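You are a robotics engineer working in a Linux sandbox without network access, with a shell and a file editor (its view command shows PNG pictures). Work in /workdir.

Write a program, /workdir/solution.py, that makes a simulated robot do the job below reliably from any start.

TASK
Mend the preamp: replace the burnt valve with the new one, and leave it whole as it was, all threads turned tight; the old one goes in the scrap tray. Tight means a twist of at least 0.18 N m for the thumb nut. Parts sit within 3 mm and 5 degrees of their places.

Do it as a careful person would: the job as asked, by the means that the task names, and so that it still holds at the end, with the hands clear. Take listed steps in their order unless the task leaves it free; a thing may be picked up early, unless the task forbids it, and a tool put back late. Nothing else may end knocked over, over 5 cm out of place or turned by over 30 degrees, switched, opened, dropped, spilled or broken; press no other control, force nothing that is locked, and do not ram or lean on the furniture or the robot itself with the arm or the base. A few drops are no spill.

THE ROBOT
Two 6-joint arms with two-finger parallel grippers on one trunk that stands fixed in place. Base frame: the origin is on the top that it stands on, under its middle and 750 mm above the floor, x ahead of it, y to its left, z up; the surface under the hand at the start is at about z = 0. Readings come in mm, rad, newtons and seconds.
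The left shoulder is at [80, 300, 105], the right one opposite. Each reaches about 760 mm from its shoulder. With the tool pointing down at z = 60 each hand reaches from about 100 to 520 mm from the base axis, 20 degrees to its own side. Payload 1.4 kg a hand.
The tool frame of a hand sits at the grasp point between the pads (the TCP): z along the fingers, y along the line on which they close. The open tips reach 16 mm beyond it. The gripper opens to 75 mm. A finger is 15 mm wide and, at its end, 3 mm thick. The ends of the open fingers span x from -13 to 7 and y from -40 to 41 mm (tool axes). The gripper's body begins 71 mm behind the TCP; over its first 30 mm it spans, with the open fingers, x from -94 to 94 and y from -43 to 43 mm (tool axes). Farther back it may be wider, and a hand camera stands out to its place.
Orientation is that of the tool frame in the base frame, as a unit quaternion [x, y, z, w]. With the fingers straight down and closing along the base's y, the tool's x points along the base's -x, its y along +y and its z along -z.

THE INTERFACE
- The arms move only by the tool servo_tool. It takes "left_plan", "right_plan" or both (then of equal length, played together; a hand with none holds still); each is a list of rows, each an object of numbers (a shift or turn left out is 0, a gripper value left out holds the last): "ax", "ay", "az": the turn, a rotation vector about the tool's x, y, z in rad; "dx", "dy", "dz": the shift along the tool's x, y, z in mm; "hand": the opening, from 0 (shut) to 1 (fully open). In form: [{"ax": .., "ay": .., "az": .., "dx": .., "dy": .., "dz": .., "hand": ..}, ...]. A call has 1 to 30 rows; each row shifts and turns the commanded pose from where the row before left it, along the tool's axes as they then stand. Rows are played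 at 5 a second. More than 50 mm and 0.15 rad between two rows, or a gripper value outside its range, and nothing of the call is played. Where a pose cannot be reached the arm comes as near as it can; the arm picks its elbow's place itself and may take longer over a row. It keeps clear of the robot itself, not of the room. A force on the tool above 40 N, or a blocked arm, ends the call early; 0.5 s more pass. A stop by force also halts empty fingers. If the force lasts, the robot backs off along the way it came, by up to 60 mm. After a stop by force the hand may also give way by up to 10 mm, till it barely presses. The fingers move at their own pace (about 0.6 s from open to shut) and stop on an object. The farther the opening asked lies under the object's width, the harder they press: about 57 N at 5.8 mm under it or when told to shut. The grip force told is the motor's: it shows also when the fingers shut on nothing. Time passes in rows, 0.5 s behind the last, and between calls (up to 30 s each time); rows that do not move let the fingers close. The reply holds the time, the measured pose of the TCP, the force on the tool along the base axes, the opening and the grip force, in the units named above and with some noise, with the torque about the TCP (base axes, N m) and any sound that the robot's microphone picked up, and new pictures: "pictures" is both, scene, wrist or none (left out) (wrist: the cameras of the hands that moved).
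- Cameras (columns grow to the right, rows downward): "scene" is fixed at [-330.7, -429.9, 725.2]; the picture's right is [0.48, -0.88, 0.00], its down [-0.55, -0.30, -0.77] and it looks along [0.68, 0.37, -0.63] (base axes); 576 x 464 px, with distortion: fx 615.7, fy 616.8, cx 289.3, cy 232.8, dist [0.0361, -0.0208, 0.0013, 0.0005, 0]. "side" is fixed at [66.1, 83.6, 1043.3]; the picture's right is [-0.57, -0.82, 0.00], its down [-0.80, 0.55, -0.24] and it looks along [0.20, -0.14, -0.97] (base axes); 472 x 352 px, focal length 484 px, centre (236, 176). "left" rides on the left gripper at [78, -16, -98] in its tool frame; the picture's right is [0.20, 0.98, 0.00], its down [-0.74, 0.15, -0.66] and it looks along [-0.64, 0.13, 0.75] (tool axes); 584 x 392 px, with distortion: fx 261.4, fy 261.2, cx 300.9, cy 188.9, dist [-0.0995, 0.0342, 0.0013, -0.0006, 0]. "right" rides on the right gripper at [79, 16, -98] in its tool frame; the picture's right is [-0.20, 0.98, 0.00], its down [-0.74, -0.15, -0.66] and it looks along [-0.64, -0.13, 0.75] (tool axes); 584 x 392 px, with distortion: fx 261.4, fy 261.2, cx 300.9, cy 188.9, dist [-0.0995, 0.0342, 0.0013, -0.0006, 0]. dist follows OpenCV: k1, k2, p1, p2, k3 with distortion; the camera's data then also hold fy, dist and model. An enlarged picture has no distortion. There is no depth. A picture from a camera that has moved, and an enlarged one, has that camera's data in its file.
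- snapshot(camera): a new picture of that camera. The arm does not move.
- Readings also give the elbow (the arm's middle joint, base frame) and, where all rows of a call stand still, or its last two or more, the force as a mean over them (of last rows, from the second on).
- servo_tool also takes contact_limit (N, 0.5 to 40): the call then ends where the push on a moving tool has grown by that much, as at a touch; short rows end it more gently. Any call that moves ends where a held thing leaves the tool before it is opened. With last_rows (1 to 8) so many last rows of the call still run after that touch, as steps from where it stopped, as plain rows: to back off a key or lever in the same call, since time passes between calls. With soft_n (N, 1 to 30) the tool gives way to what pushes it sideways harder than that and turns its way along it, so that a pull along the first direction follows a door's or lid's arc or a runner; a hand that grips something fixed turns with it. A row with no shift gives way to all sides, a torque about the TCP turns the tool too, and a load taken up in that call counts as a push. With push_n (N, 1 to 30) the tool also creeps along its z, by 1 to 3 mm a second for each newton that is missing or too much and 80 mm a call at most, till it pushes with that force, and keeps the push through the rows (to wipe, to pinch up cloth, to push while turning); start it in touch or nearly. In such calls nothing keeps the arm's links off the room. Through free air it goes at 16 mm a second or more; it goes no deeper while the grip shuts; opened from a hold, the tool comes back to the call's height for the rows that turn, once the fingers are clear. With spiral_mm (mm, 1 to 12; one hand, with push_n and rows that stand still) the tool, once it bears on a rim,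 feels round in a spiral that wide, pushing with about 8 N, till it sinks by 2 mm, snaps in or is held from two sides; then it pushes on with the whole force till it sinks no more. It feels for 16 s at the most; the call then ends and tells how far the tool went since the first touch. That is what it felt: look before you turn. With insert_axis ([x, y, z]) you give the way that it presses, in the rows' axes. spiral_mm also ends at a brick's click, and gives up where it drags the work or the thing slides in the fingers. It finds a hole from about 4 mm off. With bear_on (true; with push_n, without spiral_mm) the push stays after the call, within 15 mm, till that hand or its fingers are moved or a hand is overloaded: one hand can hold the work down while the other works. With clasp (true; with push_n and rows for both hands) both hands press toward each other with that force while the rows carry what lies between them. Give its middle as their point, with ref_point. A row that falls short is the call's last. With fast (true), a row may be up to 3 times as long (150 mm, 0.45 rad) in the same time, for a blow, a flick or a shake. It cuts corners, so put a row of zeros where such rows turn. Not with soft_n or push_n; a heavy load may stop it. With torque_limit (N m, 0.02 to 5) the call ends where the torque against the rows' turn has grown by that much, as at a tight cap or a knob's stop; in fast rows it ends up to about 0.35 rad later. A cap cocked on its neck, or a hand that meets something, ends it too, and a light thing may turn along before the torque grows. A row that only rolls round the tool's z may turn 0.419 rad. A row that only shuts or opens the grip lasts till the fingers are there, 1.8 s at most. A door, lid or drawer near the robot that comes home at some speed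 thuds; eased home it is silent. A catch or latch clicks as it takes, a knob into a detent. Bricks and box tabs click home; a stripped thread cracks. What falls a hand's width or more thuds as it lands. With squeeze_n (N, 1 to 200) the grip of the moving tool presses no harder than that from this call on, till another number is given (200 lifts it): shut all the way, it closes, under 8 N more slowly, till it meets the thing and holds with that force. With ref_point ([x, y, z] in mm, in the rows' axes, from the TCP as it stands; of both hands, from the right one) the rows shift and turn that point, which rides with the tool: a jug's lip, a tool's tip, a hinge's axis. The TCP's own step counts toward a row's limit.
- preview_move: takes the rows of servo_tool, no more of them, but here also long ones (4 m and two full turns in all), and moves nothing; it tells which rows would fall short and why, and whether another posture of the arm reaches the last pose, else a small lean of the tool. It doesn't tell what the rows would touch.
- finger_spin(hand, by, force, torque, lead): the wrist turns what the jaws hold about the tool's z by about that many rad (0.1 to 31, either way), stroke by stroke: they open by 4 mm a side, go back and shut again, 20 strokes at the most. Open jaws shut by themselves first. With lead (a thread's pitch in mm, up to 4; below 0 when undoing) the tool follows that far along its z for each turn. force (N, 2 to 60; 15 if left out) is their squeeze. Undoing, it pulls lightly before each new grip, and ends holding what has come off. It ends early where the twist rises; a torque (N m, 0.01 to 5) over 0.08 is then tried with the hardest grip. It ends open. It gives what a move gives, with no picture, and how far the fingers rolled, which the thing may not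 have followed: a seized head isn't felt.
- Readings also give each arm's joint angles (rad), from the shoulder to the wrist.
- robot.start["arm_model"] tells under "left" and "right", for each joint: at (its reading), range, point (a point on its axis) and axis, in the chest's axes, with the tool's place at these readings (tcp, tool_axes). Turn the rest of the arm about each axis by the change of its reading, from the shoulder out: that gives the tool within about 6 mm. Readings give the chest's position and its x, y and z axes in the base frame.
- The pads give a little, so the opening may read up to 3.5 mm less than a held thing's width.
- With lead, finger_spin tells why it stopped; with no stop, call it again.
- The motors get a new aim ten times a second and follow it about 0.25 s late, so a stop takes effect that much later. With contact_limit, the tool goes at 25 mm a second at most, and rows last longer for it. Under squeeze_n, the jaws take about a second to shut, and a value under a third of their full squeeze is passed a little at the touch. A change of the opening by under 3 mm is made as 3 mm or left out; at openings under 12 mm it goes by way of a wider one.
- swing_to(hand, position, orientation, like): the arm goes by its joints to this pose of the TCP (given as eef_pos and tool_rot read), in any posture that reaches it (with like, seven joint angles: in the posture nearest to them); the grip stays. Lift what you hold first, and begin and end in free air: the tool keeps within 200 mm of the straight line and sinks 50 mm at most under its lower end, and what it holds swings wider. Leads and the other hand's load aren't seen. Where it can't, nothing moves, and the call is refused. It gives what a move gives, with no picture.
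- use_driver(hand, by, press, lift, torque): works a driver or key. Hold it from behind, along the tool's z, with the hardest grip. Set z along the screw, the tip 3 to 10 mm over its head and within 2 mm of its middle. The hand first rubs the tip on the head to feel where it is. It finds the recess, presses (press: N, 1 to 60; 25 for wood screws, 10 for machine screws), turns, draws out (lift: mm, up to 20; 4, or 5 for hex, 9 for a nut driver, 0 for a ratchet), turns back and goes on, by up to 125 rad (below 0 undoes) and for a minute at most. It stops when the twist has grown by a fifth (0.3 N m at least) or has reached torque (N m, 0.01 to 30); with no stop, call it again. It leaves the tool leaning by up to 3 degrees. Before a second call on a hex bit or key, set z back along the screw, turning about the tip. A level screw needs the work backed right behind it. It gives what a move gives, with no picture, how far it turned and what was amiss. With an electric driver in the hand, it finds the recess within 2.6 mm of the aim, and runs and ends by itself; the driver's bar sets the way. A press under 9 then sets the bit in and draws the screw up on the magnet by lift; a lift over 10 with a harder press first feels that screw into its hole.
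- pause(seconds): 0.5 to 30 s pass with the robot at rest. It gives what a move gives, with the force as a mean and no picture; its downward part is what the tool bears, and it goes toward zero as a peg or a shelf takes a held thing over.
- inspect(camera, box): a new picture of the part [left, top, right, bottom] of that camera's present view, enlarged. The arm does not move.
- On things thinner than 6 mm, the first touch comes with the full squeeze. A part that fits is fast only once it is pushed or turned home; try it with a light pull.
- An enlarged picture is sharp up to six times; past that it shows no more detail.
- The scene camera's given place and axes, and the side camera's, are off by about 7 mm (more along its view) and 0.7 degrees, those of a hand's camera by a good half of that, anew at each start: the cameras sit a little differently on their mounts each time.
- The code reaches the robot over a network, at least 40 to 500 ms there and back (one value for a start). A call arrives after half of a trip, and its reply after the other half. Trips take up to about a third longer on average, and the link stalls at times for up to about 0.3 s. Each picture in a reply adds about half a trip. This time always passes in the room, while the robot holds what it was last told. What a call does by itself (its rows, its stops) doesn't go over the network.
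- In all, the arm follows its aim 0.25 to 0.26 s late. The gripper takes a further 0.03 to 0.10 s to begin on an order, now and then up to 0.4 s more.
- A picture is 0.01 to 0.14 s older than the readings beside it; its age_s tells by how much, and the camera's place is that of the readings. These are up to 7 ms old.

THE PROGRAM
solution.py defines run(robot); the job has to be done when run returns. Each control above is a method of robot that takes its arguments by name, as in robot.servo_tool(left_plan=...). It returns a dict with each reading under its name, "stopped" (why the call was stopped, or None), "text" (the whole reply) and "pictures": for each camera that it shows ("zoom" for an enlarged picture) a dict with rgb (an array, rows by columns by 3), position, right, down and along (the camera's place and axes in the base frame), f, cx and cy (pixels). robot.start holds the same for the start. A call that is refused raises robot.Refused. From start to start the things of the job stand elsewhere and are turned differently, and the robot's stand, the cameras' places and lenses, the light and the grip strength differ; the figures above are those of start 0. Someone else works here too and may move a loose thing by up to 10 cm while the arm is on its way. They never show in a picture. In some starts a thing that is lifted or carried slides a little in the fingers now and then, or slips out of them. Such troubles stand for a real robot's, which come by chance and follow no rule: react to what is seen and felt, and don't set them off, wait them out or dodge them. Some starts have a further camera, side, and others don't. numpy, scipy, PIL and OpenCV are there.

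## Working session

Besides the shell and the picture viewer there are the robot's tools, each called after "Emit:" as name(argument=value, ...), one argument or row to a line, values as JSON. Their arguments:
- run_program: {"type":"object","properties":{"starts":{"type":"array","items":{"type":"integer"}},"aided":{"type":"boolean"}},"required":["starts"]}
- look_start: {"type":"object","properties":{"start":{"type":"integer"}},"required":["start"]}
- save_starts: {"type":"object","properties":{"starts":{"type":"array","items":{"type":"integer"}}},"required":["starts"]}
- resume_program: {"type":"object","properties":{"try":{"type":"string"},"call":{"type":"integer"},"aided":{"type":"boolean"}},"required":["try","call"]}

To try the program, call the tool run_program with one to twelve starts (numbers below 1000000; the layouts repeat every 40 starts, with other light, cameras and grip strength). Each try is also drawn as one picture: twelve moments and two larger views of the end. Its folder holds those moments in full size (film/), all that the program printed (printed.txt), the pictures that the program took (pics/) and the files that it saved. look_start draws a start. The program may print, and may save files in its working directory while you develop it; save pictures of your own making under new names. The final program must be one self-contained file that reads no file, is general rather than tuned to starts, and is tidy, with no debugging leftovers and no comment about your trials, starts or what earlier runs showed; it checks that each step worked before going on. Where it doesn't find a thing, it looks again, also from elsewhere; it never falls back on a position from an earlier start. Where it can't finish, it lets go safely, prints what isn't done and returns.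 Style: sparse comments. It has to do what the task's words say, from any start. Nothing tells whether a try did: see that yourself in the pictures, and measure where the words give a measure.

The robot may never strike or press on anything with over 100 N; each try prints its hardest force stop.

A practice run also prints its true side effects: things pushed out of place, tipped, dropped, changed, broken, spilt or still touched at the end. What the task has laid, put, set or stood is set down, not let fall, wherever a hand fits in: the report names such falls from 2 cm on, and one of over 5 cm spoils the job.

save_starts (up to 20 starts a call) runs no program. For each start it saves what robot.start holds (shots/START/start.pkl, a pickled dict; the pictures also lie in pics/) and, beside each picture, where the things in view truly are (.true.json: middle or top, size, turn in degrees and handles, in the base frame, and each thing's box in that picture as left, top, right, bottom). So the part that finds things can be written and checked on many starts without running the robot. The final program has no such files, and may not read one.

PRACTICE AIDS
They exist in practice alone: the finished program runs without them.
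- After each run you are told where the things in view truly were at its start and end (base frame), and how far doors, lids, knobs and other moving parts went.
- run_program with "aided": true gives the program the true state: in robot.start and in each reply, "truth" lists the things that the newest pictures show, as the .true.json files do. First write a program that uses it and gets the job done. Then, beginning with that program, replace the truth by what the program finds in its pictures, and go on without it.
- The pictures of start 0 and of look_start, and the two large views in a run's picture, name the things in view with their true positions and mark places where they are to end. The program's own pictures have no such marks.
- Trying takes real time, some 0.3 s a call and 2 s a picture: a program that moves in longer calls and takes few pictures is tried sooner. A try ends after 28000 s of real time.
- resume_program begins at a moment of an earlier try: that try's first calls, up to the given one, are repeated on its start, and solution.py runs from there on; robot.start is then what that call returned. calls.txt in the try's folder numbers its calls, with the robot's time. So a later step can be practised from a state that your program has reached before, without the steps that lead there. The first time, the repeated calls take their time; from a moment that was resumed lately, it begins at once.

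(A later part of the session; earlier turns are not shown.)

```bash
cd /workdir && sed -n 1,470p src/j1.py
```

```text
# ---------------------------------------------------------------- the things

def bulk(x, y, r, z0, z1):
    """A cylinder that is in the way but shows no dependable edges."""
    return Cylinder(x, y, r, z0, z1, ANY, False, False, False)


STUDS = np.array([[21.0, 0, 114], [-101.0, 0, 114]])
SOCKETS = np.array([[-14.0, 0, 51.5], [-66.0, 0, 51.5]])
CAGE_AT = np.array([-40.0, 0, 36])
STUD_TIP = 14.0
THREAD = 6.2
PITCH = 1.0
SPIGOT = 13.5
NUT_GRIP = 19.0
TIGHT = 0.32
PREAMP = [Box((-130, -75, 3), (130, 75, 36), LIGHT, 2.7, brim=True),
          Box((62.4, -4.7, 30), (120, 59.9, 87.8), DARK, 6, foot=False),
          Cylinder(91, -42.2, 12, 36, 76.5, ANY, foot=False, sides=False)]
PREAMP += [bulk(x, y, 3, 36, z + STUD_TIP) for x, y, z in STUDS] + [bulk(x, y, 17, 36, 51) for x, y, _ in SOCKETS]
CAGE = [Box((-74.9, -27.8, 0), (74.9, 27.8, 78), DARK, creases=True)]
NUT = [Cylinder(0, 0, 13.0, 5.1, 15.1, BRASS), bulk(0, 0, 7, 0, 5)]
NUT_CLOSE = [Cylinder(0, 0, 12.9, 5.1, 15.1, ANY), Cylinder(0, 0, 7.5, 0, 5.1, ANY, top=False),
             Cylinder(0, 0, 3.05, 0, 15.1, DARK, sides=False)]
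VALVE = [Cylinder(0, 0, 15.7, 0.7, 18.5, DARK, top=False), bulk(0, 0, 13.9, 18.5, 44.5),
         Cylinder(0, 0, 13.96, 44.6, 53, ANY, top=False, sides=False), bulk(0, 0, 9, -SPIGOT, 58)]
VALVE_CLOSE = [Cylinder(0, 0, 15.7, 0.7, 21.3, DARK), Cylinder(0, 0, 13.9, 21.3, 44.6, ANY, top=False, foot=False),
               Cylinder(0, 0, 13.96, 44.6, 45, ANY, top=False, sides=False), Dome(44, 14, ANY)]
HOLDER = [Box((-35, -35, 0), (35, 35, 20), WOOD, 1.7)]
TRAY = [Box((-60, -75, 0), (60, 75, 30), RED, 2.5)]
ROBOT = [bulk(0, 0, 50, 0, 90), bulk(0, 0, 30, 0, 600), bulk(60, 300, 60, 0, 150), bulk(60, -300, 60, 0, 150)]
TABLE = [Box((-900, -900, -40), (900, 900, 0), ANY)]
LEVELS = (0, 36, 114)


def up(T, by):
    return pose(Z * by) @ T


def upright(T):
    return pose(T[:3, 3], Z * yaw_of(T))


class Thing:
    """A thing that is loose (on is None), sits on another one or is held by an arm."""

    def __init__(self, name, solids, on=None, at=None, turns=()):
        self.name, self.solids, self.on, self.at, self.turns = name, solids, on, at, turns
        self.points = np.vstack([solid.points() for solid in solids])
        self.lost = False

    T = property(lambda self: self.at if self.on is None else self.on.T @ self.at)
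    placed = property(lambda self: self.at is not None and (not isinstance(self.on, Thing) or self.on.placed))
    heights = property(lambda self: apply(self.T, self.points)[:, 2])

    def put(self, on, T):
        self.on, self.at = on, T if on is None else inv(on.T) @ T

    def grounded(self, T):
        return up(T, -apply(T, self.points)[:, 2].min())


class Part(Thing):
    """A thing that the hands carry. It is parked near its berth, by a hand that leans no more than steepest."""
    width, opening, squeeze, berth, steepest = 55, OPEN, 40, (170, 40), 40

    def setting(self):
        """The pose of the hand that sets the held part down on the origin, as nearly upright as it can."""
        lean = np.clip(np.arctan2(-self.at[0, 2], -self.at[2, 2]), -rad(self.steepest), rad(self.steepest))
        T = hand_pose((0, 0, 0), 0, lean) @ self.at
        T[:3, 3] = 0
        return self.grounded(upright(T) if T[2, 2] > 0.98 else T) @ inv(self.at)

    def over(self, hand, gap):
        return up(hand, self.heights.max() + TIP + gap - hand[2, 3])


class Round(Part):
    """A small round part that can come to lie at any of its tilts. The fingers hold it by its waist."""

    def rests(self, step):
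        """The ways it lies on a level top, with its waist over the origin."""
        return [self.grounded(pose(turn=Z * rad(yaw)) @ pose(turn=Y * rad(tilt)) @ pose(-self.waist))
                for tilt in self.tilts for yaw in range(0, 360, step if tilt % 180 else 360)]

    def pivot(self, T):
        """The level frame at its waist, in its own frame, when it lies like T."""
        return inv(T) @ pose(apply(T, self.waist))

    def holds(self, arm):
        """The grasps for it as it lies; first those that point the hand most nearly along its axis."""
        waist, axis = apply(self.T, self.waist), self.T[:3, 2]
        if abs(axis[2]) > 0.9:
            yaws = arm.bearing(waist) + rad(sorted(range(-135, 136, 15), key=lambda a: abs(a + 45)))
        else:
            yaws = np.arctan2(axis[1], axis[0]) + np.array([0, np.pi])
        hands = [hand_pose(waist, yaw, rad(lean)) @ pose(-9 * Z) for yaw in yaws for lean in (0, 20, -20, 40, -40)]
        hands = [up(T, max(0, self.heights.min() + 1 - apply(T, arm.points(0))[:, 2].min())) for T in hands]
        return sorted((inv(self.T) @ T for T in hands), key=lambda grasp: round(grasp[2, 2], 2))


class Nut(Round):
    width, opening, squeeze, berth, steepest = 25.4, 44, 200, (130, -110), 42
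    waist, tilts, details, zoom, spacing = 10 * Z, (0, 59, 90, 180), NUT_CLOSE, 3, 30


class Valve(Round):
    width, opening, squeeze, berth, steepest = 27.6, 46, 35, (260, 60), 58
    waist, tilts, details, zoom, spacing = 33 * Z, (0, 94), VALVE_CLOSE, 2, 15


def stripe(pic, T):
    """The turn that brings a valve's -y to its white stripe, or None where no stripe shows."""
    eye = inv(T)[:3, 3]
    a = np.arctan2(eye[1], eye[0]) + rad(np.arange(-82, 83))
    wall = np.array([np.column_stack([16.1 * np.cos(a), 16.1 * np.sin(a), 0 * a + z]) for z in (5, 8, 11, 14)])
    white = np.sqrt(pic.sample(pic.project(apply(T, wall))).min(-1)).min(0)
    band = np.convolve(white, np.ones(11) / 11, 'same')
    flank = np.convolve(white, np.ones(3) / 3, 'same')
    k = np.arange(12, len(a) - 12)
    score = band[k] - np.maximum(flank[k - 11], flank[k + 11])
    best = k[score.argmax()]
    near = slice(best - 10, best + 11)
    weight = np.clip(white[near] - band[best] + 0.6 * score.max(), 1e-6, 0.4 * abs(score.max()) + 1e-6)
    log('stripe', '%.1f' % score.max(), 'off axis', best - 82, '%.1f' % np.degrees(wrap(weight @ a[near] / weight.sum() + np.pi / 2)))  #D
    return pose(turn=Z * (weight @ a[near] / weight.sum() + np.pi / 2)) if score.max() > 2 else None


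# ---------------------------------------------------------------- the job

class Job:
    def __init__(self, robot):
        readings = dict(robot.start)
        self.right, self.left = Arm(robot, 'right', readings), Arm(robot, 'left', readings)
        self.preamp = Thing('preamp', PREAMP, turns=range(-45, 46, 5))
        self.holder = Thing('valve holder', HOLDER, turns=range(-39, 45, 13))
        self.tray = Thing('scrap tray', TRAY, turns=range(-91, 90, 7))
        self.cage = Part('cage', CAGE, self.preamp, pose(CAGE_AT), range(-84, 85, 7))
        self.nuts = [Nut('thumb nut', NUT, self.preamp, pose(p)) for p in STUDS]
        self.valves = [Valve('valve', VALVE, self.preamp, pose(p)) for p in SOCKETS]
        self.new = Valve('new valve', VALVE, self.holder, pose(Z * 20))
        self.things = [self.preamp, self.holder, self.tray, self.cage, self.new] + self.nuts + self.valves
        self.burnt, self.busy = None, self.left

    # ------------------------------------------------------------ seeing

    def others(self, *skip, frame=np.eye(4)):
        return [Placed(solid, inv(frame) @ t.T) for t in self.things if t.placed and t not in skip
                for solid in t.solids]

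    def outline(self, thing, without=()):
        """The outline of a thing with what sits on it, less what other things hide."""
        riders = [t for t in self.things if t.on is thing and t not in without]
        solids = thing.solids + [Placed(solid, t.at) for t in riders for solid in t.solids]
        return shape(solids, self.others(thing, self.tray, *riders, *self.load(self.busy), frame=thing.T))

    def accept(self, arm, thing, found):
        if found.share < 0.72 or found.count < 25:
            return False
        if not isinstance(thing, Part) and found.count > 60:
            arm.calibrate(thing.name, found.T)
        thing.put(None, arm.level(found.T))
        return True

    def accept_round(self, arm, thing, found, T):
        """Take over the place and bearing of a fit that began at T."""
        seen, pivot = arm.camera @ found.T, thing.pivot(T)
        twins = [apply(t.T, t.waist) for t in self.things if t is not thing and t.solids is thing.solids]
        if found.share < 0.62 or found.count < 25 or min(norm(apply(seen, thing.waist) - p) for p in twins) < 20:
            return False
        thing.put(None, upright(seen @ pivot) @ inv(pivot))
        return True

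    def scan(self, arm, pic, outline, near, turns, tiles):
        """The best fit of an outline among the poses on the table round that one."""
        poses = [pose(near[:3, 3] * (1, 1, 0), Z * (yaw_of(near) + rad(a))) for a in turns]
        differ = lambda T, U: norm((T - U)[:3, 3]) > 15 or abs(wrap(yaw_of(T) - yaw_of(U))) > 0.2
        fits = [fit(pic, outline, inv(arm.camera) @ T, 12, 4, reaches=(14, 10, 8, 6, 4, 3, 2, 2))
                for T in distinct(search(pic, arm.camera, outline, poses, tiles), 6, differ)]
        log('scan', ['%.2f/%d' % (f.share, f.count) for f in fits])  #D
        best = max(fits, key=lambda f: f.count * f.share)
        return best if best.share > 0.85 else match(pic, outline, best.T, 12, 4)

    def see(self, arm, thing, reach=12, without=()):
        """Measure a thing near where it is believed to stand; returns the picture if it is there."""
        pic = arm.masked(arm.picture(), self.load(arm))
        T0, outline = inv(arm.camera) @ thing.T, self.outline(thing, without)
        if isinstance(thing, Round):
            swing = 0.1 if abs(thing.T[2, 2]) > 0.9 else 10
            found = match(pic, outline, T0, (15, 15, 3), (1, 1, swing), reach, thing.pivot(thing.T))
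            good = self.accept_round(arm, thing, found, thing.T)
        else:
            found = match(pic, outline, T0, 10, 4, reach, pose(inv(T0)[:3, 3]))
            good = self.accept(arm, thing, found)
            if not good:
                log('poor', '%.2f' % found.share, found.count)  #D
                found = self.scan(arm, pic, outline, thing.T, [a for a in thing.turns if abs(a) < 8], 1)
                good = found.count > 45 and self.accept(arm, thing, found)
        note(pic, thing.name, found.T, outline)  #D
        log('see', thing.name, arm.side, pic.index, '%.2f' % found.share, found.count, thing.T[:3, 3], '%.2f' % np.degrees(yaw_of(thing.T)), 'tool in it', (inv(thing.T) @ arm.tool)[:3, 3], 'off', np.degrees(arm.offset))  #D
        return pic if good else None

    def look(self, arm, thing, reach=12, without=()):
        pic = self.see(arm, thing, reach, without)
        if not pic:
            thing.lost = True
            raise Trouble(f'the {thing.name} is not where it was')
        return pic

    def seek(self, arm, thing, near):
        """Search the present view for a large thing on the table, round this pose."""
        pic = arm.masked(arm.picture(), self.load(arm))
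        outline = shape(thing.solids + [Placed(solid, t.at) for t in self.things if t.on is thing for solid in t.solids])
        found = self.scan(arm, pic, outline, near, thing.turns, 3)
        good = self.accept(arm, thing, found)
        note(pic, thing.name, found.T, outline)  #D
        log('seek', thing.name, arm.side, pic.index, '%.2f' % found.share, found.count, good and thing.T[:3, 3], good and np.degrees(yaw_of(thing.T)), 'off', np.degrees(arm.offset))  #D
        return good

    def identify(self, arm, thing, p):
        """Look closely along the line of sight to p for a round part, in every way that it can lie."""
        pic, camera = self.close_up(arm, p, thing.zoom), arm.camera
        eye, outline, fits = camera[:3, 3], shape(thing.details), []
        for T in (up(rest, level) for rest in thing.rests(thing.spacing) for level in LEVELS):
            sight = (p - eye) * (apply(T, thing.waist) - eye)[2] / (p - eye)[2]
            T = search(pic, camera, outline, [pose((eye + sight) * (1, 1, 0)) @ T], 1, 3.0)[0]
            fits.append((fit(pic, outline, inv(camera) @ T, 15, (4, 4, 10), thing.pivot(T), (10, 8, 6, 4, 3, 2, 2)), T))
        found, T = max(fits, key=lambda f: f[0].count * f[0].share)
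        note(pic, thing.name, found.T, outline)  #D
        log('identify', thing.name, pic.index, '%.2f' % found.share, found.count, apply(camera @ found.T, thing.waist), 'tilt %.0f' % np.degrees(np.arccos(np.clip(T[2, 2], -1, 1))), 'next', max('%.2f/%d' % (f.share, f.count) for f, U in fits if U[:3, 2] @ T[:3, 2] < 0.7))  #D
        return self.accept_round(arm, thing, found, T)

    def seek_round(self, arm, thing, near):
        """Search the present view for a round part, on the table or on top of something."""
        pic = self.see(arm, self.preamp, 24) or arm.masked(arm.picture(), self.load(arm))
        ray = lambda T: unit(apply(T, thing.waist) - arm.camera[:3, 3])
        poses = [pose((*near[:2, 3], level)) @ T for T in thing.rests(2 * thing.spacing) for level in LEVELS]
        twins = [ray(t.T) for t in self.things if t is not thing and t.solids is thing.solids]
        poses = (T for T in search(pic, arm.camera, shape(thing.solids), poses, 5, 4.0)
                 if all(norm(ray(T) - twin) > 0.06 for twin in twins))
        return any(self.identify(arm, thing, apply(T, thing.waist))
                   for T in distinct(poses, 5, lambda T, U: norm(ray(T) - ray(U)) > 0.1))

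    def seek_cage(self, arm, cage, near):
        """Search the present view for the cage, on the table or fallen back over the valves."""
        was, pic = cage.T, self.see(arm, self.preamp, 24)
        for z in (0, 15, 35, 60) if pic else ():
            cage.put(self.preamp, self.preamp.T @ pose(CAGE_AT + Z * z))
            if self.measure(arm, pic, cage, 8, 6) > 0.8:
                return True
        cage.put(None, was)
        return self.seek(arm, cage, near)

    def vantage(self, arm, thing, cloud):
        """A pose of the hand, high over everything, from which its camera has a good view of these points."""
        blind, body = arm.masked(arm.lens, self.load(arm)), self.body(arm, arm.width)
        height = max(165, 140 + body[:, 2].max())
        views = np.array([hand_pose((x, y, height), arm.bearing((x, y, 0)) + rad(yaw), rad(lean))
                          for x in range(110, 391, 35) for y in np.arange(-420, 100, 40) * arm.mirror[1]
                          for yaw in range(-60, 61, 20) for lean in (5, 20)])
        cameras = views @ arm.mount
        eyes, clouds = np.broadcast_arrays(cameras[:, None, :3, 3], cloud)
        P = (clouds - eyes) @ cameras[:, :3, :3]
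        shown = blind.shows(blind.project(P), 15) & (P[..., 2] > 50)
        if isinstance(thing, Round):
            shown &= ~blocked(clouds, eyes, self.others(thing, self.tray, *self.load(arm)))
        merits = (shown * np.minimum(unit(eyes - clouds)[..., 2], 0.75)).mean(1)
        merits -= [norm((view - arm.tool)[:3, 3]) / 1200 + norm(turn_of(inv(view) @ arm.tool)) / 25 for view in views]
        for k in np.argsort(merits)[::-1]:
            if clearance(apply(views[k], body), ROBOT) > 30 and arm.shortfall(views[k]) < 2:
                log('vantage', views[k][:3, 3], np.degrees(yaw_of(views[k] @ pose(turn=Y * np.pi))), merits[k])  #D
                return views[k]
        raise Trouble('there is no place to look from')

    def hunt(self, arm, thing):
        """Look for a thing from above, from one place after another; returns whether it is found."""
        seek, cloud = self.seek_cage if thing is self.cage else self.seek, thing.points
        last = upright(thing.T)
        if isinstance(thing, Round):
            seek, cloud = self.seek_round, np.mgrid[-45:46:15, -45:46:15, 10:47:36].reshape(3, -1).T
        for x, y in ((0, 0), (-80, 0), (0, 80), (80, 0), (0, -80), (-110, 110), (110, 110), (110, -110), (-110, -110)):
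            near = pose((x, y, -last[2, 3])) @ last
            self.travel(arm, self.vantage(arm, thing, apply(near, cloud)))
            if seek(arm, thing, near):
                thing.lost = False
                return True
        return False

    def find(self, arm, thing):
        if not self.hunt(arm, thing):
            raise Stuck(f'the {thing.name} cannot be found')

    def measure(self, arm, pic, thing, mm, deg):
        """Measure how a thing sits on the one below it, which this picture has just placed."""
        found = match(pic, self.outline(thing), inv(arm.camera) @ thing.T, mm, deg)
        if found.share > 0.55:
            thing.put(thing.on, arm.camera @ found.T)
        note(pic, thing.name, found.T, self.outline(thing))  #D
        log('measure', thing.name, pic.index, '%.2f' % found.share, found.count, thing.at[:3, 3], np.degrees(turn_of(thing.at)))  #D
        return found.share

    def close_up(self, arm, P, zoom=2):
        return arm.masked(arm.picture(arm.box(apply(inv(arm.camera), P), zoom)))

    def in_hand(self, arm, thing):
        """Measure how a held thing sits between the fingers; it may have slid."""
        middle = apply(thing.T, thing.points.mean(0))
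        pic = arm.masked(arm.picture()) if thing is self.cage else self.close_up(arm, middle)
        outline = shape([Placed(solid, thing.at) for solid in thing.solids])
        found = match(pic, outline, inv(arm.mount), (1.5, 1, 1.5), (1.5, 2, 1.5), 10)
        reach = 10  #D
        if found.share < 0.75:
            slid = match(pic, outline, inv(arm.mount), (6, 1, 6), (1.5, 10, 1.5), 64)
            found = slid if slid.share > max(0.66, found.share) else found
            reach = 64 if found is slid else 11  #D
        if found.share > 0.5:
            thing.at = arm.mount @ found.T @ thing.at
        note(pic, thing.name, found.T, outline)  #D
        log('in hand', thing.name, pic.index, reach, '%.2f' % found.share, found.count, inv(thing.at)[:3, 3], 'axis', np.degrees(thing.at[:2, 2]))  #D

    # ------------------------------------------------------------ moving

    def load(self, arm):
        return [t for t in self.things if t.on is arm]

    def body(self, arm, opening):
        return np.vstack([arm.points(opening)] + [apply(t.at, t.points) for t in self.load(arm)])

    def travel(self, arm, goal, opening=None):
        """Go to a pose, as low over the things between as is safe, once the other arm is out of the way."""
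        if arm is not self.busy:
            self.withdraw(self.busy)
            self.busy = arm
        start, obstacles = arm.tool, self.others(*self.load(arm)) + ROBOT + TABLE
        points = self.body(arm, max(arm.width, opening or 0))
        if clearance(apply(goal, points), obstacles) < -2:
            raise Trouble(f'there is no room for the {arm.side} hand')
        middle = arm.forward((arm.q + arm.solve(goal, arm.zero)) / 2 + arm.offset)
        middle[:3, 3] = (start[:3, 3] + goal[:3, 3]) / 2
        ways = []
        for height in np.arange(min(start[2, 3], goal[2, 3], 214), 215, 10):
            way = [up(T, max(0, height - T[2, 3])) for T in (start, middle, goal)]
            swept = np.array([apply(arm.forward(q + arm.offset), points) for q in arm.route(way, 12, since=way[0])])
            ways.append((clearance(swept, obstacles).min(), way))
            if ways[-1][0] > 14:
                break
        gap, way = max(ways, key=lambda w: w[0])
        log('travel', arm.side, goal[:3, 3], 'height %.0f gap %.0f' % (way[1][2, 3], gap))  #D
        arm.move(*way, goal, opening=opening)

    def withdraw(self, arm):
        home = hand_pose(np.array([270, -345, 160]) * arm.mirror, rad(-12) * arm.mirror[1])
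        if norm((home - arm.tool)[:3, 3]) > 20:
            self.travel(arm, home)

    def choose(self, arm, thing, grasps, places=()):
        """The grasp, in the thing's frame, that the arm reaches best here and at those places, with room for the hand."""
        obstacles, points = self.others(thing) + ROBOT, arm.points(thing.opening)

        def cost(T, grasp):
            P = apply(T @ grasp, points)
            P[:, 2] = np.maximum(P[:, 2], apply(T, thing.points)[:, 2].min() + 10)
            return arm.shortfall(T @ grasp) + max(0, 9 - clearance(P, obstacles))

        costs = np.array([[cost(T, grasp) for T in (thing.T, *places)] for grasp in grasps])
        best = np.argmin(costs.sum(1) + 0.1 * np.arange(len(grasps)))
        log('choose', best, costs[best].round(1))  #D
        return grasps[best] if costs[best].max() < 10 else None

    def take(self, arm, thing, grasp):
        """Come down on a thing from above and shut the fingers on it."""
        base = thing.on or thing
        if grasp is None:
            base.lost = True
            raise Trouble(f'the hand cannot get at the {thing.name}')
        self.travel(arm, thing.over(thing.T @ grasp, 22), thing.opening)
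        self.look(arm, base, 24)
        arm.move(thing.over(thing.T @ grasp, 22))
        arm.move(thing.T @ grasp, step=8)
        self.see(arm, base)
        arm.settle(thing.T @ grasp, 1.2)
        arm.grip(0, thing.squeeze)
        if abs(arm.width - thing.width) > 4:
            base.lost = True
            raise Trouble(f'the {thing.name} does not come between the fingers')
        arm.holds = thing.width
        thing.put(arm, thing.T)
        self.in_hand(arm, thing)

    def release(self, arm, thing, on, opening):
        """Ease the push, open the fingers and go up clear of the thing."""
        hand = arm.tool
        arm.move(hand, free=False)
        thing.put(on, upright(thing.T) if thing.T[2, 2] > 0.9 else thing.T)
        arm.grip(opening)
        arm.move(thing.over(hand, 14), step=8)

    def spot(self, arm, thing, roll):
        """A free place on the table for the held thing, with room for the open hand, rolled by about so much."""
        obstacles, points = self.others(thing) + ROBOT, self.body(arm, thing.opening)[::2]
        hand = thing.setting()
        places = [(pose((x, y, 0), Z * (arm.bearing((x, y, 0)) + rad(a))), abs(a - roll))
                  for x in range(90, 345, 15) for y in np.arange(-210, 150, 15) * arm.mirror[1] for a in range(-60, 61, 30)]
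        gaps = clearance(np.array([apply(T @ hand, points) for T, _ in places]), obstacles)
        costs = [norm(T[:2, 3] - thing.berth) + 0.3 * a - 8 * min(gap, 32) for (T, a), gap in zip(places, gaps)]
        for k in np.argsort(costs):
            if gaps[k] > 8 and all(arm.shortfall(up(places[k][0] @ hand, z)) < 0.5 for z in (-15, 45)):
                log('spot', thing.name, places[k][0][:2, 3], np.degrees(yaw_of(places[k][0])), 'gap', gaps[k])  #D
                return places[k][0]
        raise Trouble(f'there is no free place for the {thing.name}')

    def park(self, arm, thing, roll=0):
        """Set the held thing down on the table."""
        place = self.spot(arm, thing, roll)
        self.travel(arm, up(place @ thing.setting(), 24))
        self.in_hand(arm, thing)
        hand = place @ thing.setting()
        arm.move(up(hand, 8), step=6)
        for depth in (7, 15):
            arm.move(up(hand, -depth), step=2.5, free=False)
            if arm.tool[2, 3] > hand[2, 3] - depth + 3.5:
                break
        self.release(arm, thing, None, thing.opening)
        self.see(arm, thing)

    def set_afresh(self, thing):
        """Take a round part as it lies and set it down in the open, turned, and nearer to upright if it isn't."""
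        arm = self.right if thing.T[1, 3] < 0 else self.left

        def step():
            if thing.on is not arm:
                self.take(arm, thing, self.choose(arm, thing, thing.holds(arm)))
                arm.move(up(arm.tool, 30), step=5)
            self.park(arm, thing, 60)

        self.attempt(step)
        self.find(arm, thing)
        tru(arm, camera=arm.side)  #D

    def fetch(self, arm, thing, choice):
        """Lift a round part by the grasp that choice gives; while it gives none, set the part down afresh."""
        for _ in range(6):
            grasp = choice() if thing.T[2, 2] > 0.9 else None
            if grasp is not None:
                self.take(arm, thing, grasp)
                return arm.move(up(arm.tool, SPIGOT + 20), step=4)
            self.set_afresh(thing)
        raise Stuck(f'the {thing.name} cannot be stood up')

    def from_above(self, arm, thing, z, lean):
        """The best grasp on a round part that stands upright, at any roll of the hand."""
        p = apply(thing.T, Z * z)
        hands = [hand_pose(p, arm.bearing(p) + rad(a), rad(lean)) for a in sorted(range(-90, 91, 15), key=abs)]
        return self.choose(arm, thing, [inv(thing.T) @ hand for hand in hands])

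    def align(self, arm, thing, at):
        """Hold a thing at this pose in the preamp's frame, as the camera sees the two."""
        for _ in range(4):
            self.look(arm, self.preamp)
            self.in_hand(arm, thing)
            goal = self.preamp.T @ at
            off = inv(goal) @ thing.T
            log('align', off[:3, 3], np.degrees(turn_of(off)))  #D
            if norm(off[:2, 3]) < 0.7 and abs(off[2, 3]) < 2 and norm(turn_of(off)) < rad(1.2):
                break
            arm.move(goal @ inv(thing.at), step=4, point=thing.at[:3, 3])
            arm.settle(goal @ inv(thing.at), 0.6, 3, thing.at[:3, 3])
```

```bash
cd /workdir && sed -n 471,930p src/j1.py
```

```text
    def feel_in(self, arm, thing, at, twist):
        """Lower a thing to where it first meets its seat and feel round until it sinks in."""
        T, drift = self.preamp.T @ at, np.zeros(3)
        for r in (0, 2, 3.5, 5):
            ring = [(r * np.cos(a), r * np.sin(a), np.sin(2 * a)) for a in np.arange(0, 2 * np.pi, 2 / r)] if r else []
            arm.move(*[T @ pose(np.array([x, y, -6.5]) - drift, Z * twist * s) @ inv(thing.at)
                       for x, y, s in ring + [(0, 0, 0)]], step=2, free=False, point=thing.at[:3, 3])
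            off = (inv(T) @ thing.T)[:3, 3]
            log('feel', r, off)  #D
            if off[2] < -4:
                return True
            drift += np.clip(off, -4, 4) * (0.7, 0.7, 0)
        return False

    def insert(self, arm, thing, at, twist):
        """Bring a thing just over this pose in the preamp's frame, where it meets its seat, and get it started."""
        for _ in range(4):
            arm.move(self.preamp.T @ up(at, 5) @ inv(thing.at), step=4, point=thing.at[:3, 3])
            self.align(arm, thing, up(at, 5))
            if self.feel_in(arm, thing, at, twist):
                return
        self.back_off(arm)
        self.park(arm, thing)
        raise Trouble(f'the {thing.name} does not go in')

    # ------------------------------------------------------------ the nuts

    def roll_range(self, k):
        """The widest arc of bearings, up to 200 degrees, over which the hand can stand upright on a stud."""
        p = apply(self.preamp.T, STUDS[k] + Z * (NUT_GRIP + 7))
        yaws = self.right.bearing(p) + rad(np.arange(-110, 111, 10))
        short = np.array([self.right.shortfall(hand_pose(p, yaw)) for yaw in yaws])
        _, i, j = max((j - i - 1.2 * short[i:j + 1].max() ** 2, i, j)
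                      for i in range(len(yaws)) for j in range(i + 6, min(i + 21, len(yaws))))
        log('range', np.degrees(yaws[[i, j]]), short[i:j + 1].max())  #D
        return yaws[i], yaws[j]

    def on_stud(self, k, z, yaw):
        """The hand's pose on a nut that stands z above its seat."""
        return hand_pose(apply(self.preamp.T, STUDS[k] + Z * (z + NUT_GRIP)), yaw)

    def arc(self, k, z, a, b):
        return [self.on_stud(k, z, yaw) for yaw in np.linspace(a, b, int(abs(b - a) / 0.3) + 2)[1:]]

    def nut_height(self, k):
        arm, nut = self.right, self.nuts[k]
        pic = self.see(arm, self.preamp, without=[nut])
        if pic:
            self.measure(arm, pic, nut, (0.5, 0.5, 4), (1, 1, 0.1))
        nut.at = pose(STUDS[k] + Z * (nut.at[2, 3] - STUDS[k][2]))
        return nut.at[2, 3] - STUDS[k][2]

    def straddle(self, k, yaw):
        """Put the open fingers round a nut on its stud; returns the nut's height."""
        arm = self.right
        self.travel(arm, self.on_stud(k, 30, yaw), 44)
        self.look(arm, self.preamp, 24)
        z = max(0, self.nut_height(k))
        arm.move(self.on_stud(k, 30, yaw), self.on_stud(k, z, yaw), step=6)
        return z

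    def unscrew(self, k):
        arm, nut = self.right, self.nuts[k]
        first, last = self.roll_range(k)
        gain = PITCH * (last - first) / (2 * np.pi)
        z = self.straddle(k, first)
        for stroke in range(int(2 * THREAD / gain)):
            if stroke % 4 == 0:
                z = np.clip(self.nut_height(k), max(0, z - 1), z + 1)
                arm.move(self.on_stud(k, z, first))
            start = arm.tool[2, 3] + gain
            z += gain
            nut.at = pose(STUDS[k] + Z * z)
            arm.move(*self.arc(k, z, first, last), self.on_stud(k, z + 6, last), turn=0.4, opening=0,
                     fast=stroke > 0, free=False)
            log('stroke', stroke, '%.1f' % z, 'rise %.1f' % (arm.tool[2, 3] - start), (inv(self.preamp.T) @ arm.tool)[:3, 3])  #D
            if arm.tool[2, 3] - start > 3.2:
                arm.move(self.on_stud(k, z + 11, last), step=3, free=False)
                if arm.tool[2, 3] - start > 7:
                    break
            arm.move(self.on_stud(k, z, last), free=False)
            arm.move(*self.arc(k, z, last, first), turn=0.4, opening=44, fast=True)
        else:
            raise Trouble('a nut does not come off')
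        nut.on, nut.at, arm.holds = arm, inv(hand_pose(Z * NUT_GRIP, 0)), nut.width
        arm.move(self.on_stud(k, STUD_TIP + 14, last), step=5)
        self.in_hand(arm, nut)

    def remove_nut(self, k):
        nut = self.nuts[k]
        if nut.on is self.preamp:
            self.unscrew(k)
        if nut.on is self.right:
            self.park(self.right, nut)
        elif nut.heights.min() > 15:
            self.set_afresh(nut)

    def start_nut(self, k):
        """Put the held nut on its stud, turn it a stroke and try it with a light pull."""
        arm, nut = self.right, self.nuts[k]
        first, last = self.roll_range(k)
        nut.at = nut.at @ pose(turn=Z * yaw_of(inv(nut.at) @ pose(turn=Y * np.pi)))
        at = lambda z, yaw: pose(STUDS[k] + Z * z, Z * (yaw - yaw_of(self.preamp.T)))
        hand = lambda z, yaw: self.preamp.T @ at(z, yaw) @ inv(nut.at)
        self.travel(arm, hand(STUD_TIP + 18, last))
        self.look(arm, self.preamp, 24)
        self.in_hand(arm, nut)
        arm.move(hand(STUD_TIP + 18, last), point=nut.at[:3, 3])
        self.insert(arm, nut, at(STUD_TIP, last), rad(6))
        arm.move(hand(THREAD - 3, last), step=2, free=False)
        arm.move(*[hand(THREAD - 3, yaw) for yaw in np.linspace(last, first, 14)], turn=0.15, free=False)
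        low = arm.tool[2, 3]
        log('nut at', (inv(self.preamp.T) @ nut.T)[:3, 3])  #D
        arm.move(hand((inv(self.preamp.T) @ nut.T)[2, 3] - STUDS[k][2] + 8, first), step=2, free=False)
        log('pull', arm.tool[2, 3] - low)  #D
        if arm.tool[2, 3] - low > 5:
            raise Trouble('a nut does not take the thread')
        arm.move(hand(THREAD, first), step=3, free=False)
        nut.on, nut.at = self.preamp, pose(STUDS[k] + Z * (THREAD - 0.5))
        arm.grip(44)

    def tighten(self, k, z, yaw):
        """Turn a nut on in small steps; returns whether it bears the twist of a tight one."""
        arm = self.right
        arm.grip(0)
        twists = [0]
        for turn in range(2, 46, 3):
            arm.move(self.on_stud(k, z, yaw - rad(turn)), free=False)
            twists.append(arm.read('ft_torque')[2])
            if min(twists[-2:]) > TIGHT or abs(arm.width - self.nuts[k].width) > 3:
                break
        log('tighten', np.array(twists))  #D
        arm.move(arm.tool, free=False)
        arm.grip(44)
        return min(twists[-2:]) > TIGHT

    def run_down(self, k):
        arm, nut = self.right, self.nuts[k]
        first, last = self.roll_range(k)
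        gain = PITCH * (last - first) / (2 * np.pi)
        z = nut.at[2, 3] - STUDS[k][2]
        if norm((self.on_stud(k, z, first) - arm.tool)[:3, 3]) > 6:
            z = self.straddle(k, last)
        yaw, stiff = yaw_of(arm.tool @ pose(turn=Y * np.pi)), False
        for _ in range(int(3 * THREAD / gain)):
            middle = (first + last) / 2
            arm.move(*self.arc(k, z, middle + wrap(yaw - middle), last), turn=0.4, opening=44, fast=True)
            z = max(0, np.clip(self.nut_height(k), z - 1, z + 1))
            arm.move(self.on_stud(k, z, last))
            if stiff and self.tighten(k, z, last):
                break
            if not stiff:
                nut.at = pose(STUDS[k] + Z * max(0, z - gain))
                reply = arm.move(*self.arc(k, z - gain, last, first), turn=0.4 if z > 1.5 else 0.14, opening=0,
                                 fast=z > 1.5, torque_limit=0.2, free=False)
                arm.move(arm.tool, free=False)
                z = max(0, z - gain)
                log('stroke', '%.1f' % z, (inv(self.preamp.T) @ arm.tool)[:3, 3], reply['cut'])  #D
            stiff = not stiff and (reply['cut'] or arm.read('ft_torque')[2] > 0.2)
            yaw = yaw_of(arm.tool @ pose(turn=Y * np.pi))
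        else:
            raise Trouble('a nut does not get tight')
        arm.move(up(arm.tool, 32), step=8)
        if self.nut_height(k) > 2:
            raise Trouble('a nut is tight but not down on the cage')

    def refit_nut(self, k):
        arm, nut = self.right, self.nuts[k]
        if nut.on is None:
            self.fetch(arm, nut, lambda: self.from_above(arm, nut, NUT_GRIP, 0))
        if nut.on is arm:
            self.start_nut(k)
        self.run_down(k)

    # ------------------------------------------------------------ the cage

    def take_cage(self):
        arm, cage, seat = self.right, self.cage, self.preamp.T @ pose(CAGE_AT)
        grasps = [hand_pose((0, 0, 46), yaw, rad(lean)) for lean in (6, 9, 12, 15, 18) for yaw in (np.pi, 0)]
        self.take(arm, cage, self.choose(arm, cage, grasps, [seat, up(seat, 100)]))

    def over_preamp(self, z):
        return self.preamp.T @ pose(CAGE_AT + Z * z) @ inv(self.cage.at)

    def lift_cage(self):
        arm, cage = self.right, self.cage
        over_valves = cage.on is self.preamp
        self.take_cage()
        arm.move(up(arm.tool, 18), step=3, free=False)
        if over_valves:
            self.in_hand(arm, cage)
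            self.see(arm, self.preamp)
            arm.move(self.over_preamp(102), step=8, point=cage.at[:3, 3])
            self.in_hand(arm, cage)

    def remove_cage(self):
        if self.cage.on is self.preamp:
            self.lift_cage()
        if self.cage.on is self.right:
            self.park(self.right, self.cage)

    def lower_cage(self):
        arm, cage = self.right, self.cage
        self.find(arm, self.preamp)
        self.travel(arm, self.over_preamp(106))
        self.in_hand(arm, cage)
        arm.settle(self.over_preamp(102), 2, point=cage.at[:3, 3])
        for z in (80, 58):
            arm.move(self.over_preamp(z), step=4, free=False, point=cage.at[:3, 3])
            if (inv(self.over_preamp(z)) @ arm.tool)[2, 3] < -6:
                raise Trouble('the cage does not go down over the valves')
        self.see(arm, self.preamp)
        self.in_hand(arm, cage)
        self.insert(arm, cage, pose(CAGE_AT + Z * 15.5), rad(1.5))

    def seat_cage(self, vigour):
        """The studs have shoulders: work the cage to and fro until its holes are down over them."""
        arm, cage = self.right, self.cage
        arm.move(self.over_preamp(0), step=2.5, free=False)
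        self.see(arm, self.preamp)
        for r in vigour * np.array([2.0, 4.0]):
            ring = [pose((r * np.cos(a), r * np.sin(a), -2), Z * rad(0.6) * r * np.sin(3 * a)) for a in np.arange(18) * 0.35]
            arm.move(*[self.preamp.T @ pose(CAGE_AT) @ T @ inv(cage.at) for T in ring], self.over_preamp(-2), free=False)
            log('cage at', (inv(self.preamp.T) @ cage.T)[:3, 3])  #D
        self.release(arm, cage, self.preamp, OPEN)
        self.measure(arm, self.look(arm, self.preamp, without=[cage]), cage, 3, 3)
        ends = apply(cage.at, (STUDS - CAGE_AT) * X)[:, 2] - CAGE_AT[2]
        log('cage ends', ends)  #D
        return ends.max() < 1.5

    def refit_cage(self):
        arm, cage = self.right, self.cage
        for vigour in (1, 1.5, 0.7, 2):
            if cage.on is self.preamp and norm(cage.at[:3, 3] - CAGE_AT) < 8:
                self.take_cage()
            else:
                if cage.on is not arm:
                    self.lift_cage()
                self.lower_cage()
            if self.seat_cage(vigour):
                cage.at = pose(np.r_[cage.at[:2, 3], CAGE_AT[2]], Z * yaw_of(cage.at))
                return
        raise Trouble('the cage does not sit down on the chassis')

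    # ------------------------------------------------------------ the valves

    def find_burnt(self):
        """A burnt valve's cap has turned white all over; a good one's is a dark mirror."""
        arm = self.right
        disc = np.array([(x, y, 53) for x in range(-6, 7, 2) for y in range(-6, 7, 2)])
        for p, yaw, lean in (((-40, -40, 150), 90, 0), ((-30, -75, 120), 100, 25)):
            self.travel(arm, self.preamp.T @ hand_pose(p, rad(yaw), rad(lean)), OPEN)
            self.look(arm, self.preamp, 24)
            pic = self.close_up(arm, apply(self.preamp.T, SOCKETS.mean(0) + Z * 40))
            caps = [np.percentile(pic.sample(pic.project(apply(inv(arm.camera) @ valve.T, disc))).mean(-1), 25)
                    for valve in self.valves]
            log('caps', caps)  #D
            if max(caps) > 1.6 * min(caps):
                self.burnt = int(np.argmax(caps))
                return
        raise Trouble('neither valve looks burnt')

    def pull(self, old):
        arm = self.right
        grasps = [hand_pose((0, 0, 44), rad(yaw), rad(lean)) for lean in (15, 25) for yaw in (180, 165, 150, 135, 90)]
        self.take(arm, old, self.choose(arm, old, grasps, [up(old.T, 60)]))
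        hand = arm.tool
        for pull in range(6, 43, 6):
            arm.move(up(hand, pull), step=2, free=False)
            if arm.tool[2, 3] - hand[2, 3] > SPIGOT:
                break
        arm.move(up(hand, 50), step=5)
        self.in_hand(arm, old)

    def lay_in_tray(self, old):
        """Stand the valve's foot on the tray's floor, aslant, and let it swing down between the pads."""
        arm, tray = self.right, self.tray
        def floor():
            bearing = arm.bearing(tray.T[:3, 3])
            return pose(tray.T[:3, 3] + 4 * Z, Z * (bearing + wrap(yaw_of(tray.T) - bearing, np.pi / 2)))
        self.travel(arm, floor() @ hand_pose((0, 0, 110), 0, rad(-10)))
        self.look(arm, tray, 30)
        self.in_hand(arm, old)
        foot = apply(old.at, -SPIGOT * Z)
        slant, length = rad(35), norm(foot)
        lean = np.arctan2(foot[0], foot[2]) - slant
        way = [floor() @ hand_pose((length * np.sin(a) - 36, 0, length * np.cos(a) + 2 + 13 * s), 0, lean * (1 - s))
               for s, a in zip(np.linspace(0, 1, 8), np.linspace(slant, np.pi / 2, 8))]
        arm.move(up(way[0], 50), up(way[0], 15), step=10)
        arm.grip(0, 10)
        arm.move(up(way[0], -2), step=2.5, free=False)
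        arm.move(*way, step=4, free=False)
        hand = arm.tool
        old.put(None, floor() @ old.grounded(pose(turn=Y * rad(94)) @ pose((0, 0, -SPIGOT - 9))))
        arm.grip(50)
        arm.move(up(hand, 80), step=10)

    def in_tray(self, old):
        return old.on is None and TRAY[0].gap(apply(inv(self.tray.T) @ old.T, old.waist)) < 0

    def scrap_old(self):
        if self.burnt is None:
            self.find_burnt()
        arm, old = self.right, self.valves[self.burnt]
        if old.on is self.preamp:
            self.pull(old)
        elif old.on is None and not self.in_tray(old):
            self.fetch(arm, old, lambda: self.from_above(arm, old, 44, 15))
        if old.on is arm:
            self.lay_in_tray(old)
            if not (self.see(arm, old, 30) or self.hunt(arm, old)):
                print('The burnt valve was laid in the tray, but it is not to be seen there.')
        if not self.in_tray(old):
            raise Trouble('the burnt valve is not in the tray')

    def keyed_grasp(self):
        """A grasp on the new valve with which the hand can offer it to the socket, the right way round."""
        arm, new = self.left, self.new
        for yaw in (0, -50, 50, -100):
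            view = pose(new.T[:3, 3], Z * rad(yaw)) @ hand_pose((-50, 0, 100), 0, rad(15))
            if arm.shortfall(view) > 5 or clearance(apply(view, arm.points(OPEN)), self.others() + ROBOT) < 10:
                continue
            self.travel(arm, view, OPEN)
            self.look(arm, new.on or new, 30)
            pic = self.close_up(arm, apply(new.T, 20 * Z))
            self.measure(arm, pic, new, (1.5, 1.5, 0.5), (1, 1, 0.1))
            spin = stripe(pic, inv(arm.camera) @ new.T)
            if spin is not None:
                new.at = new.at @ spin
                seat = self.preamp.T @ pose(SOCKETS[self.burnt])
                grasps = [hand_pose((0, 0, 45), rad(yaw), rad(lean))
                          for lean in (30, 35, 25, 40) for yaw in (35, 45, 25, 15, 60)]
                return self.choose(arm, new, grasps, [seat, up(seat, 50)])
        return None

    def push_home(self):
        """Offer the held valve to its socket and push it in; returns whether it was heard to snap in."""
        arm, new, seat = self.left, self.new, SOCKETS[self.burnt]
        at = lambda z: self.preamp.T @ pose(seat + Z * z) @ inv(new.at)
        self.in_hand(arm, new)
        self.find(arm, self.preamp)
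        self.travel(arm, pose(70 * unit((arm.pivots[0] - at(0)[:3, 3]) * (1, 1, 0))) @ at(100))
        self.see(arm, self.preamp, 24)
        self.travel(arm, at(40))
        self.look(arm, self.preamp, 20)
        self.in_hand(arm, new)
        arm.move(at(40), point=new.at[:3, 3])
        self.insert(arm, new, pose(seat + Z * (SPIGOT - 1)), rad(4))
        arm.move(at(0), step=2, free=False)
        for force in (25, 29, 33, 36):
            self.see(arm, self.preamp)
            sound = arm.press(at(0), force)['text']
            if 'snap' in sound or 'click' in sound:
                return True
        self.see(arm, self.preamp)
        self.in_hand(arm, new)
        log('push', force, (inv(self.preamp.T) @ new.T)[:3, 3], np.degrees(turn_of(inv(self.preamp.T) @ new.T)))  #D
        if (inv(self.preamp.T) @ new.T)[2, 3] > seat[2] + 3:
            raise Trouble('the new valve does not go home')
        return False

    def plug_in(self):
        arm, new, seat = self.left, self.new, SOCKETS[self.burnt]
        snapped = False
        if new.on not in (arm, self.preamp):
            self.fetch(arm, new, self.keyed_grasp)
        if new.on is arm:
            snapped = self.push_home()
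            self.release(arm, new, self.preamp, 40)
        self.look(arm, self.preamp, without=[new])
        seen = self.measure(arm, self.close_up(arm, apply(new.T, 20 * Z)), new, (0.5, 0.5, 5), (2, 2, 0.1)) > 0.6
        if not (new.at[2, 3] < seat[2] + 4 if seen else snapped):
            new.put(None, new.T)
            new.lost = True
            raise Trouble('the new valve does not sit in its socket')
        new.at = pose(seat)

    # ------------------------------------------------------------ the whole

    def survey(self):
        right, left = self.right, self.left
        for arm in (right, left):
            arm.find_camera()
            arm.move(up(arm.tool, 160 - arm.tool[2, 3]), hand_pose(np.array([260, -300, 165]) * arm.mirror, 0))
        left.move(hand_pose((215, 205, 160), rad(-10)))
        right.move(hand_pose((200, -200, 168), rad(20)))
        for arm, thing, p in ((right, self.preamp, (270, -160, 0)), (right, self.tray, (290, -380, 0)),
                              (left, self.holder, (290, 190, 0))):
            thing.at = pose(p, Z * rad(-90))
            if not self.seek(arm, thing, thing.T):
                self.find(arm, thing)
        self.travel(left, pose(self.holder.T[:3, 3]) @ hand_pose((-30, 80, 150), rad(-45), rad(15)))
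        self.see(left, self.holder, 30)

    def back_off(self, arm):
        """Go straight up, clear of everything."""
        arm.move(arm.tool, free=False)
        if not arm.holds:
            arm.grip(max(44, min(OPEN, arm.width + 18)))
        lowest = apply(arm.tool, self.body(arm, arm.width))[:, 2].min()
        arm.move(up(arm.tool, np.clip(140 - lowest, 1, 140)), step=8)

    def recover(self):
        """Get clear and find whatever has slipped out of the fingers or is not where it was."""
        arm = self.busy
        for thing in () if arm.holds else self.load(arm):
            log('SLIP', thing.name, thing.T[:3, 3])  #D
            thing.put(None, thing.grounded(thing.T))
            thing.lost = True
        self.back_off(arm)
        tru(arm, camera=arm.side)  #D
        for thing in self.things:
            if thing.lost:
                self.find(arm, thing)

    def attempt(self, step, *details):
        """Do a step; after a trouble, get clear, look again and go on from where things stand."""
        for again in range(7):
            try:
                if again:
                    self.recover()
                return step(*details)
            except Trouble as trouble:
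                log('TROUBLE', repr(trouble))  #D
                why = str(trouble)
        raise Stuck(why)

    def let_go(self):
        """Set down what is held and take the hand away, as far as that can be done."""
        arm = self.busy
        with suppress(Trouble):
            self.back_off(arm)
        with suppress(Trouble):
            for thing in self.load(arm) if arm.holds else ():
                self.park(arm, thing)
        with suppress(Trouble):
            self.withdraw(arm)


def run(robot):
    job = Job(robot)
    steps = [('finding the preamp, the new valve and the tray', job.survey),
             ('taking off the first nut', job.remove_nut, 0),
             ('taking off the second nut', job.remove_nut, 1),
             ('lifting off the cage', job.remove_cage),
             ('putting the burnt valve in the tray', job.scrap_old),
             ('plugging in the new valve', job.plug_in),
             ('putting the cage back', job.refit_cage),
             ('tightening the second nut', job.refit_nut, 1),
             ('tightening the first nut', job.refit_nut, 0),
             ('taking the hands away', job.withdraw, job.right)]
    for k, (_, *step) in enumerate(steps):
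        checkpoint(job, ('start', 'nut0', 'nut1', 'cage', 'open', 'laid', 'plugged', 'caged', 'tight1', 'tight0')[k])  #D
        try:
            job.attempt(*step)
        except (Stuck, robot.Refused) as why:
            print(f'Stopped, because {why}. Not done: ' + '; '.join(what for what, *_ in steps[k:-1]) + '.')
            job.let_go()
            return
    print('The preamp is mended.')
```

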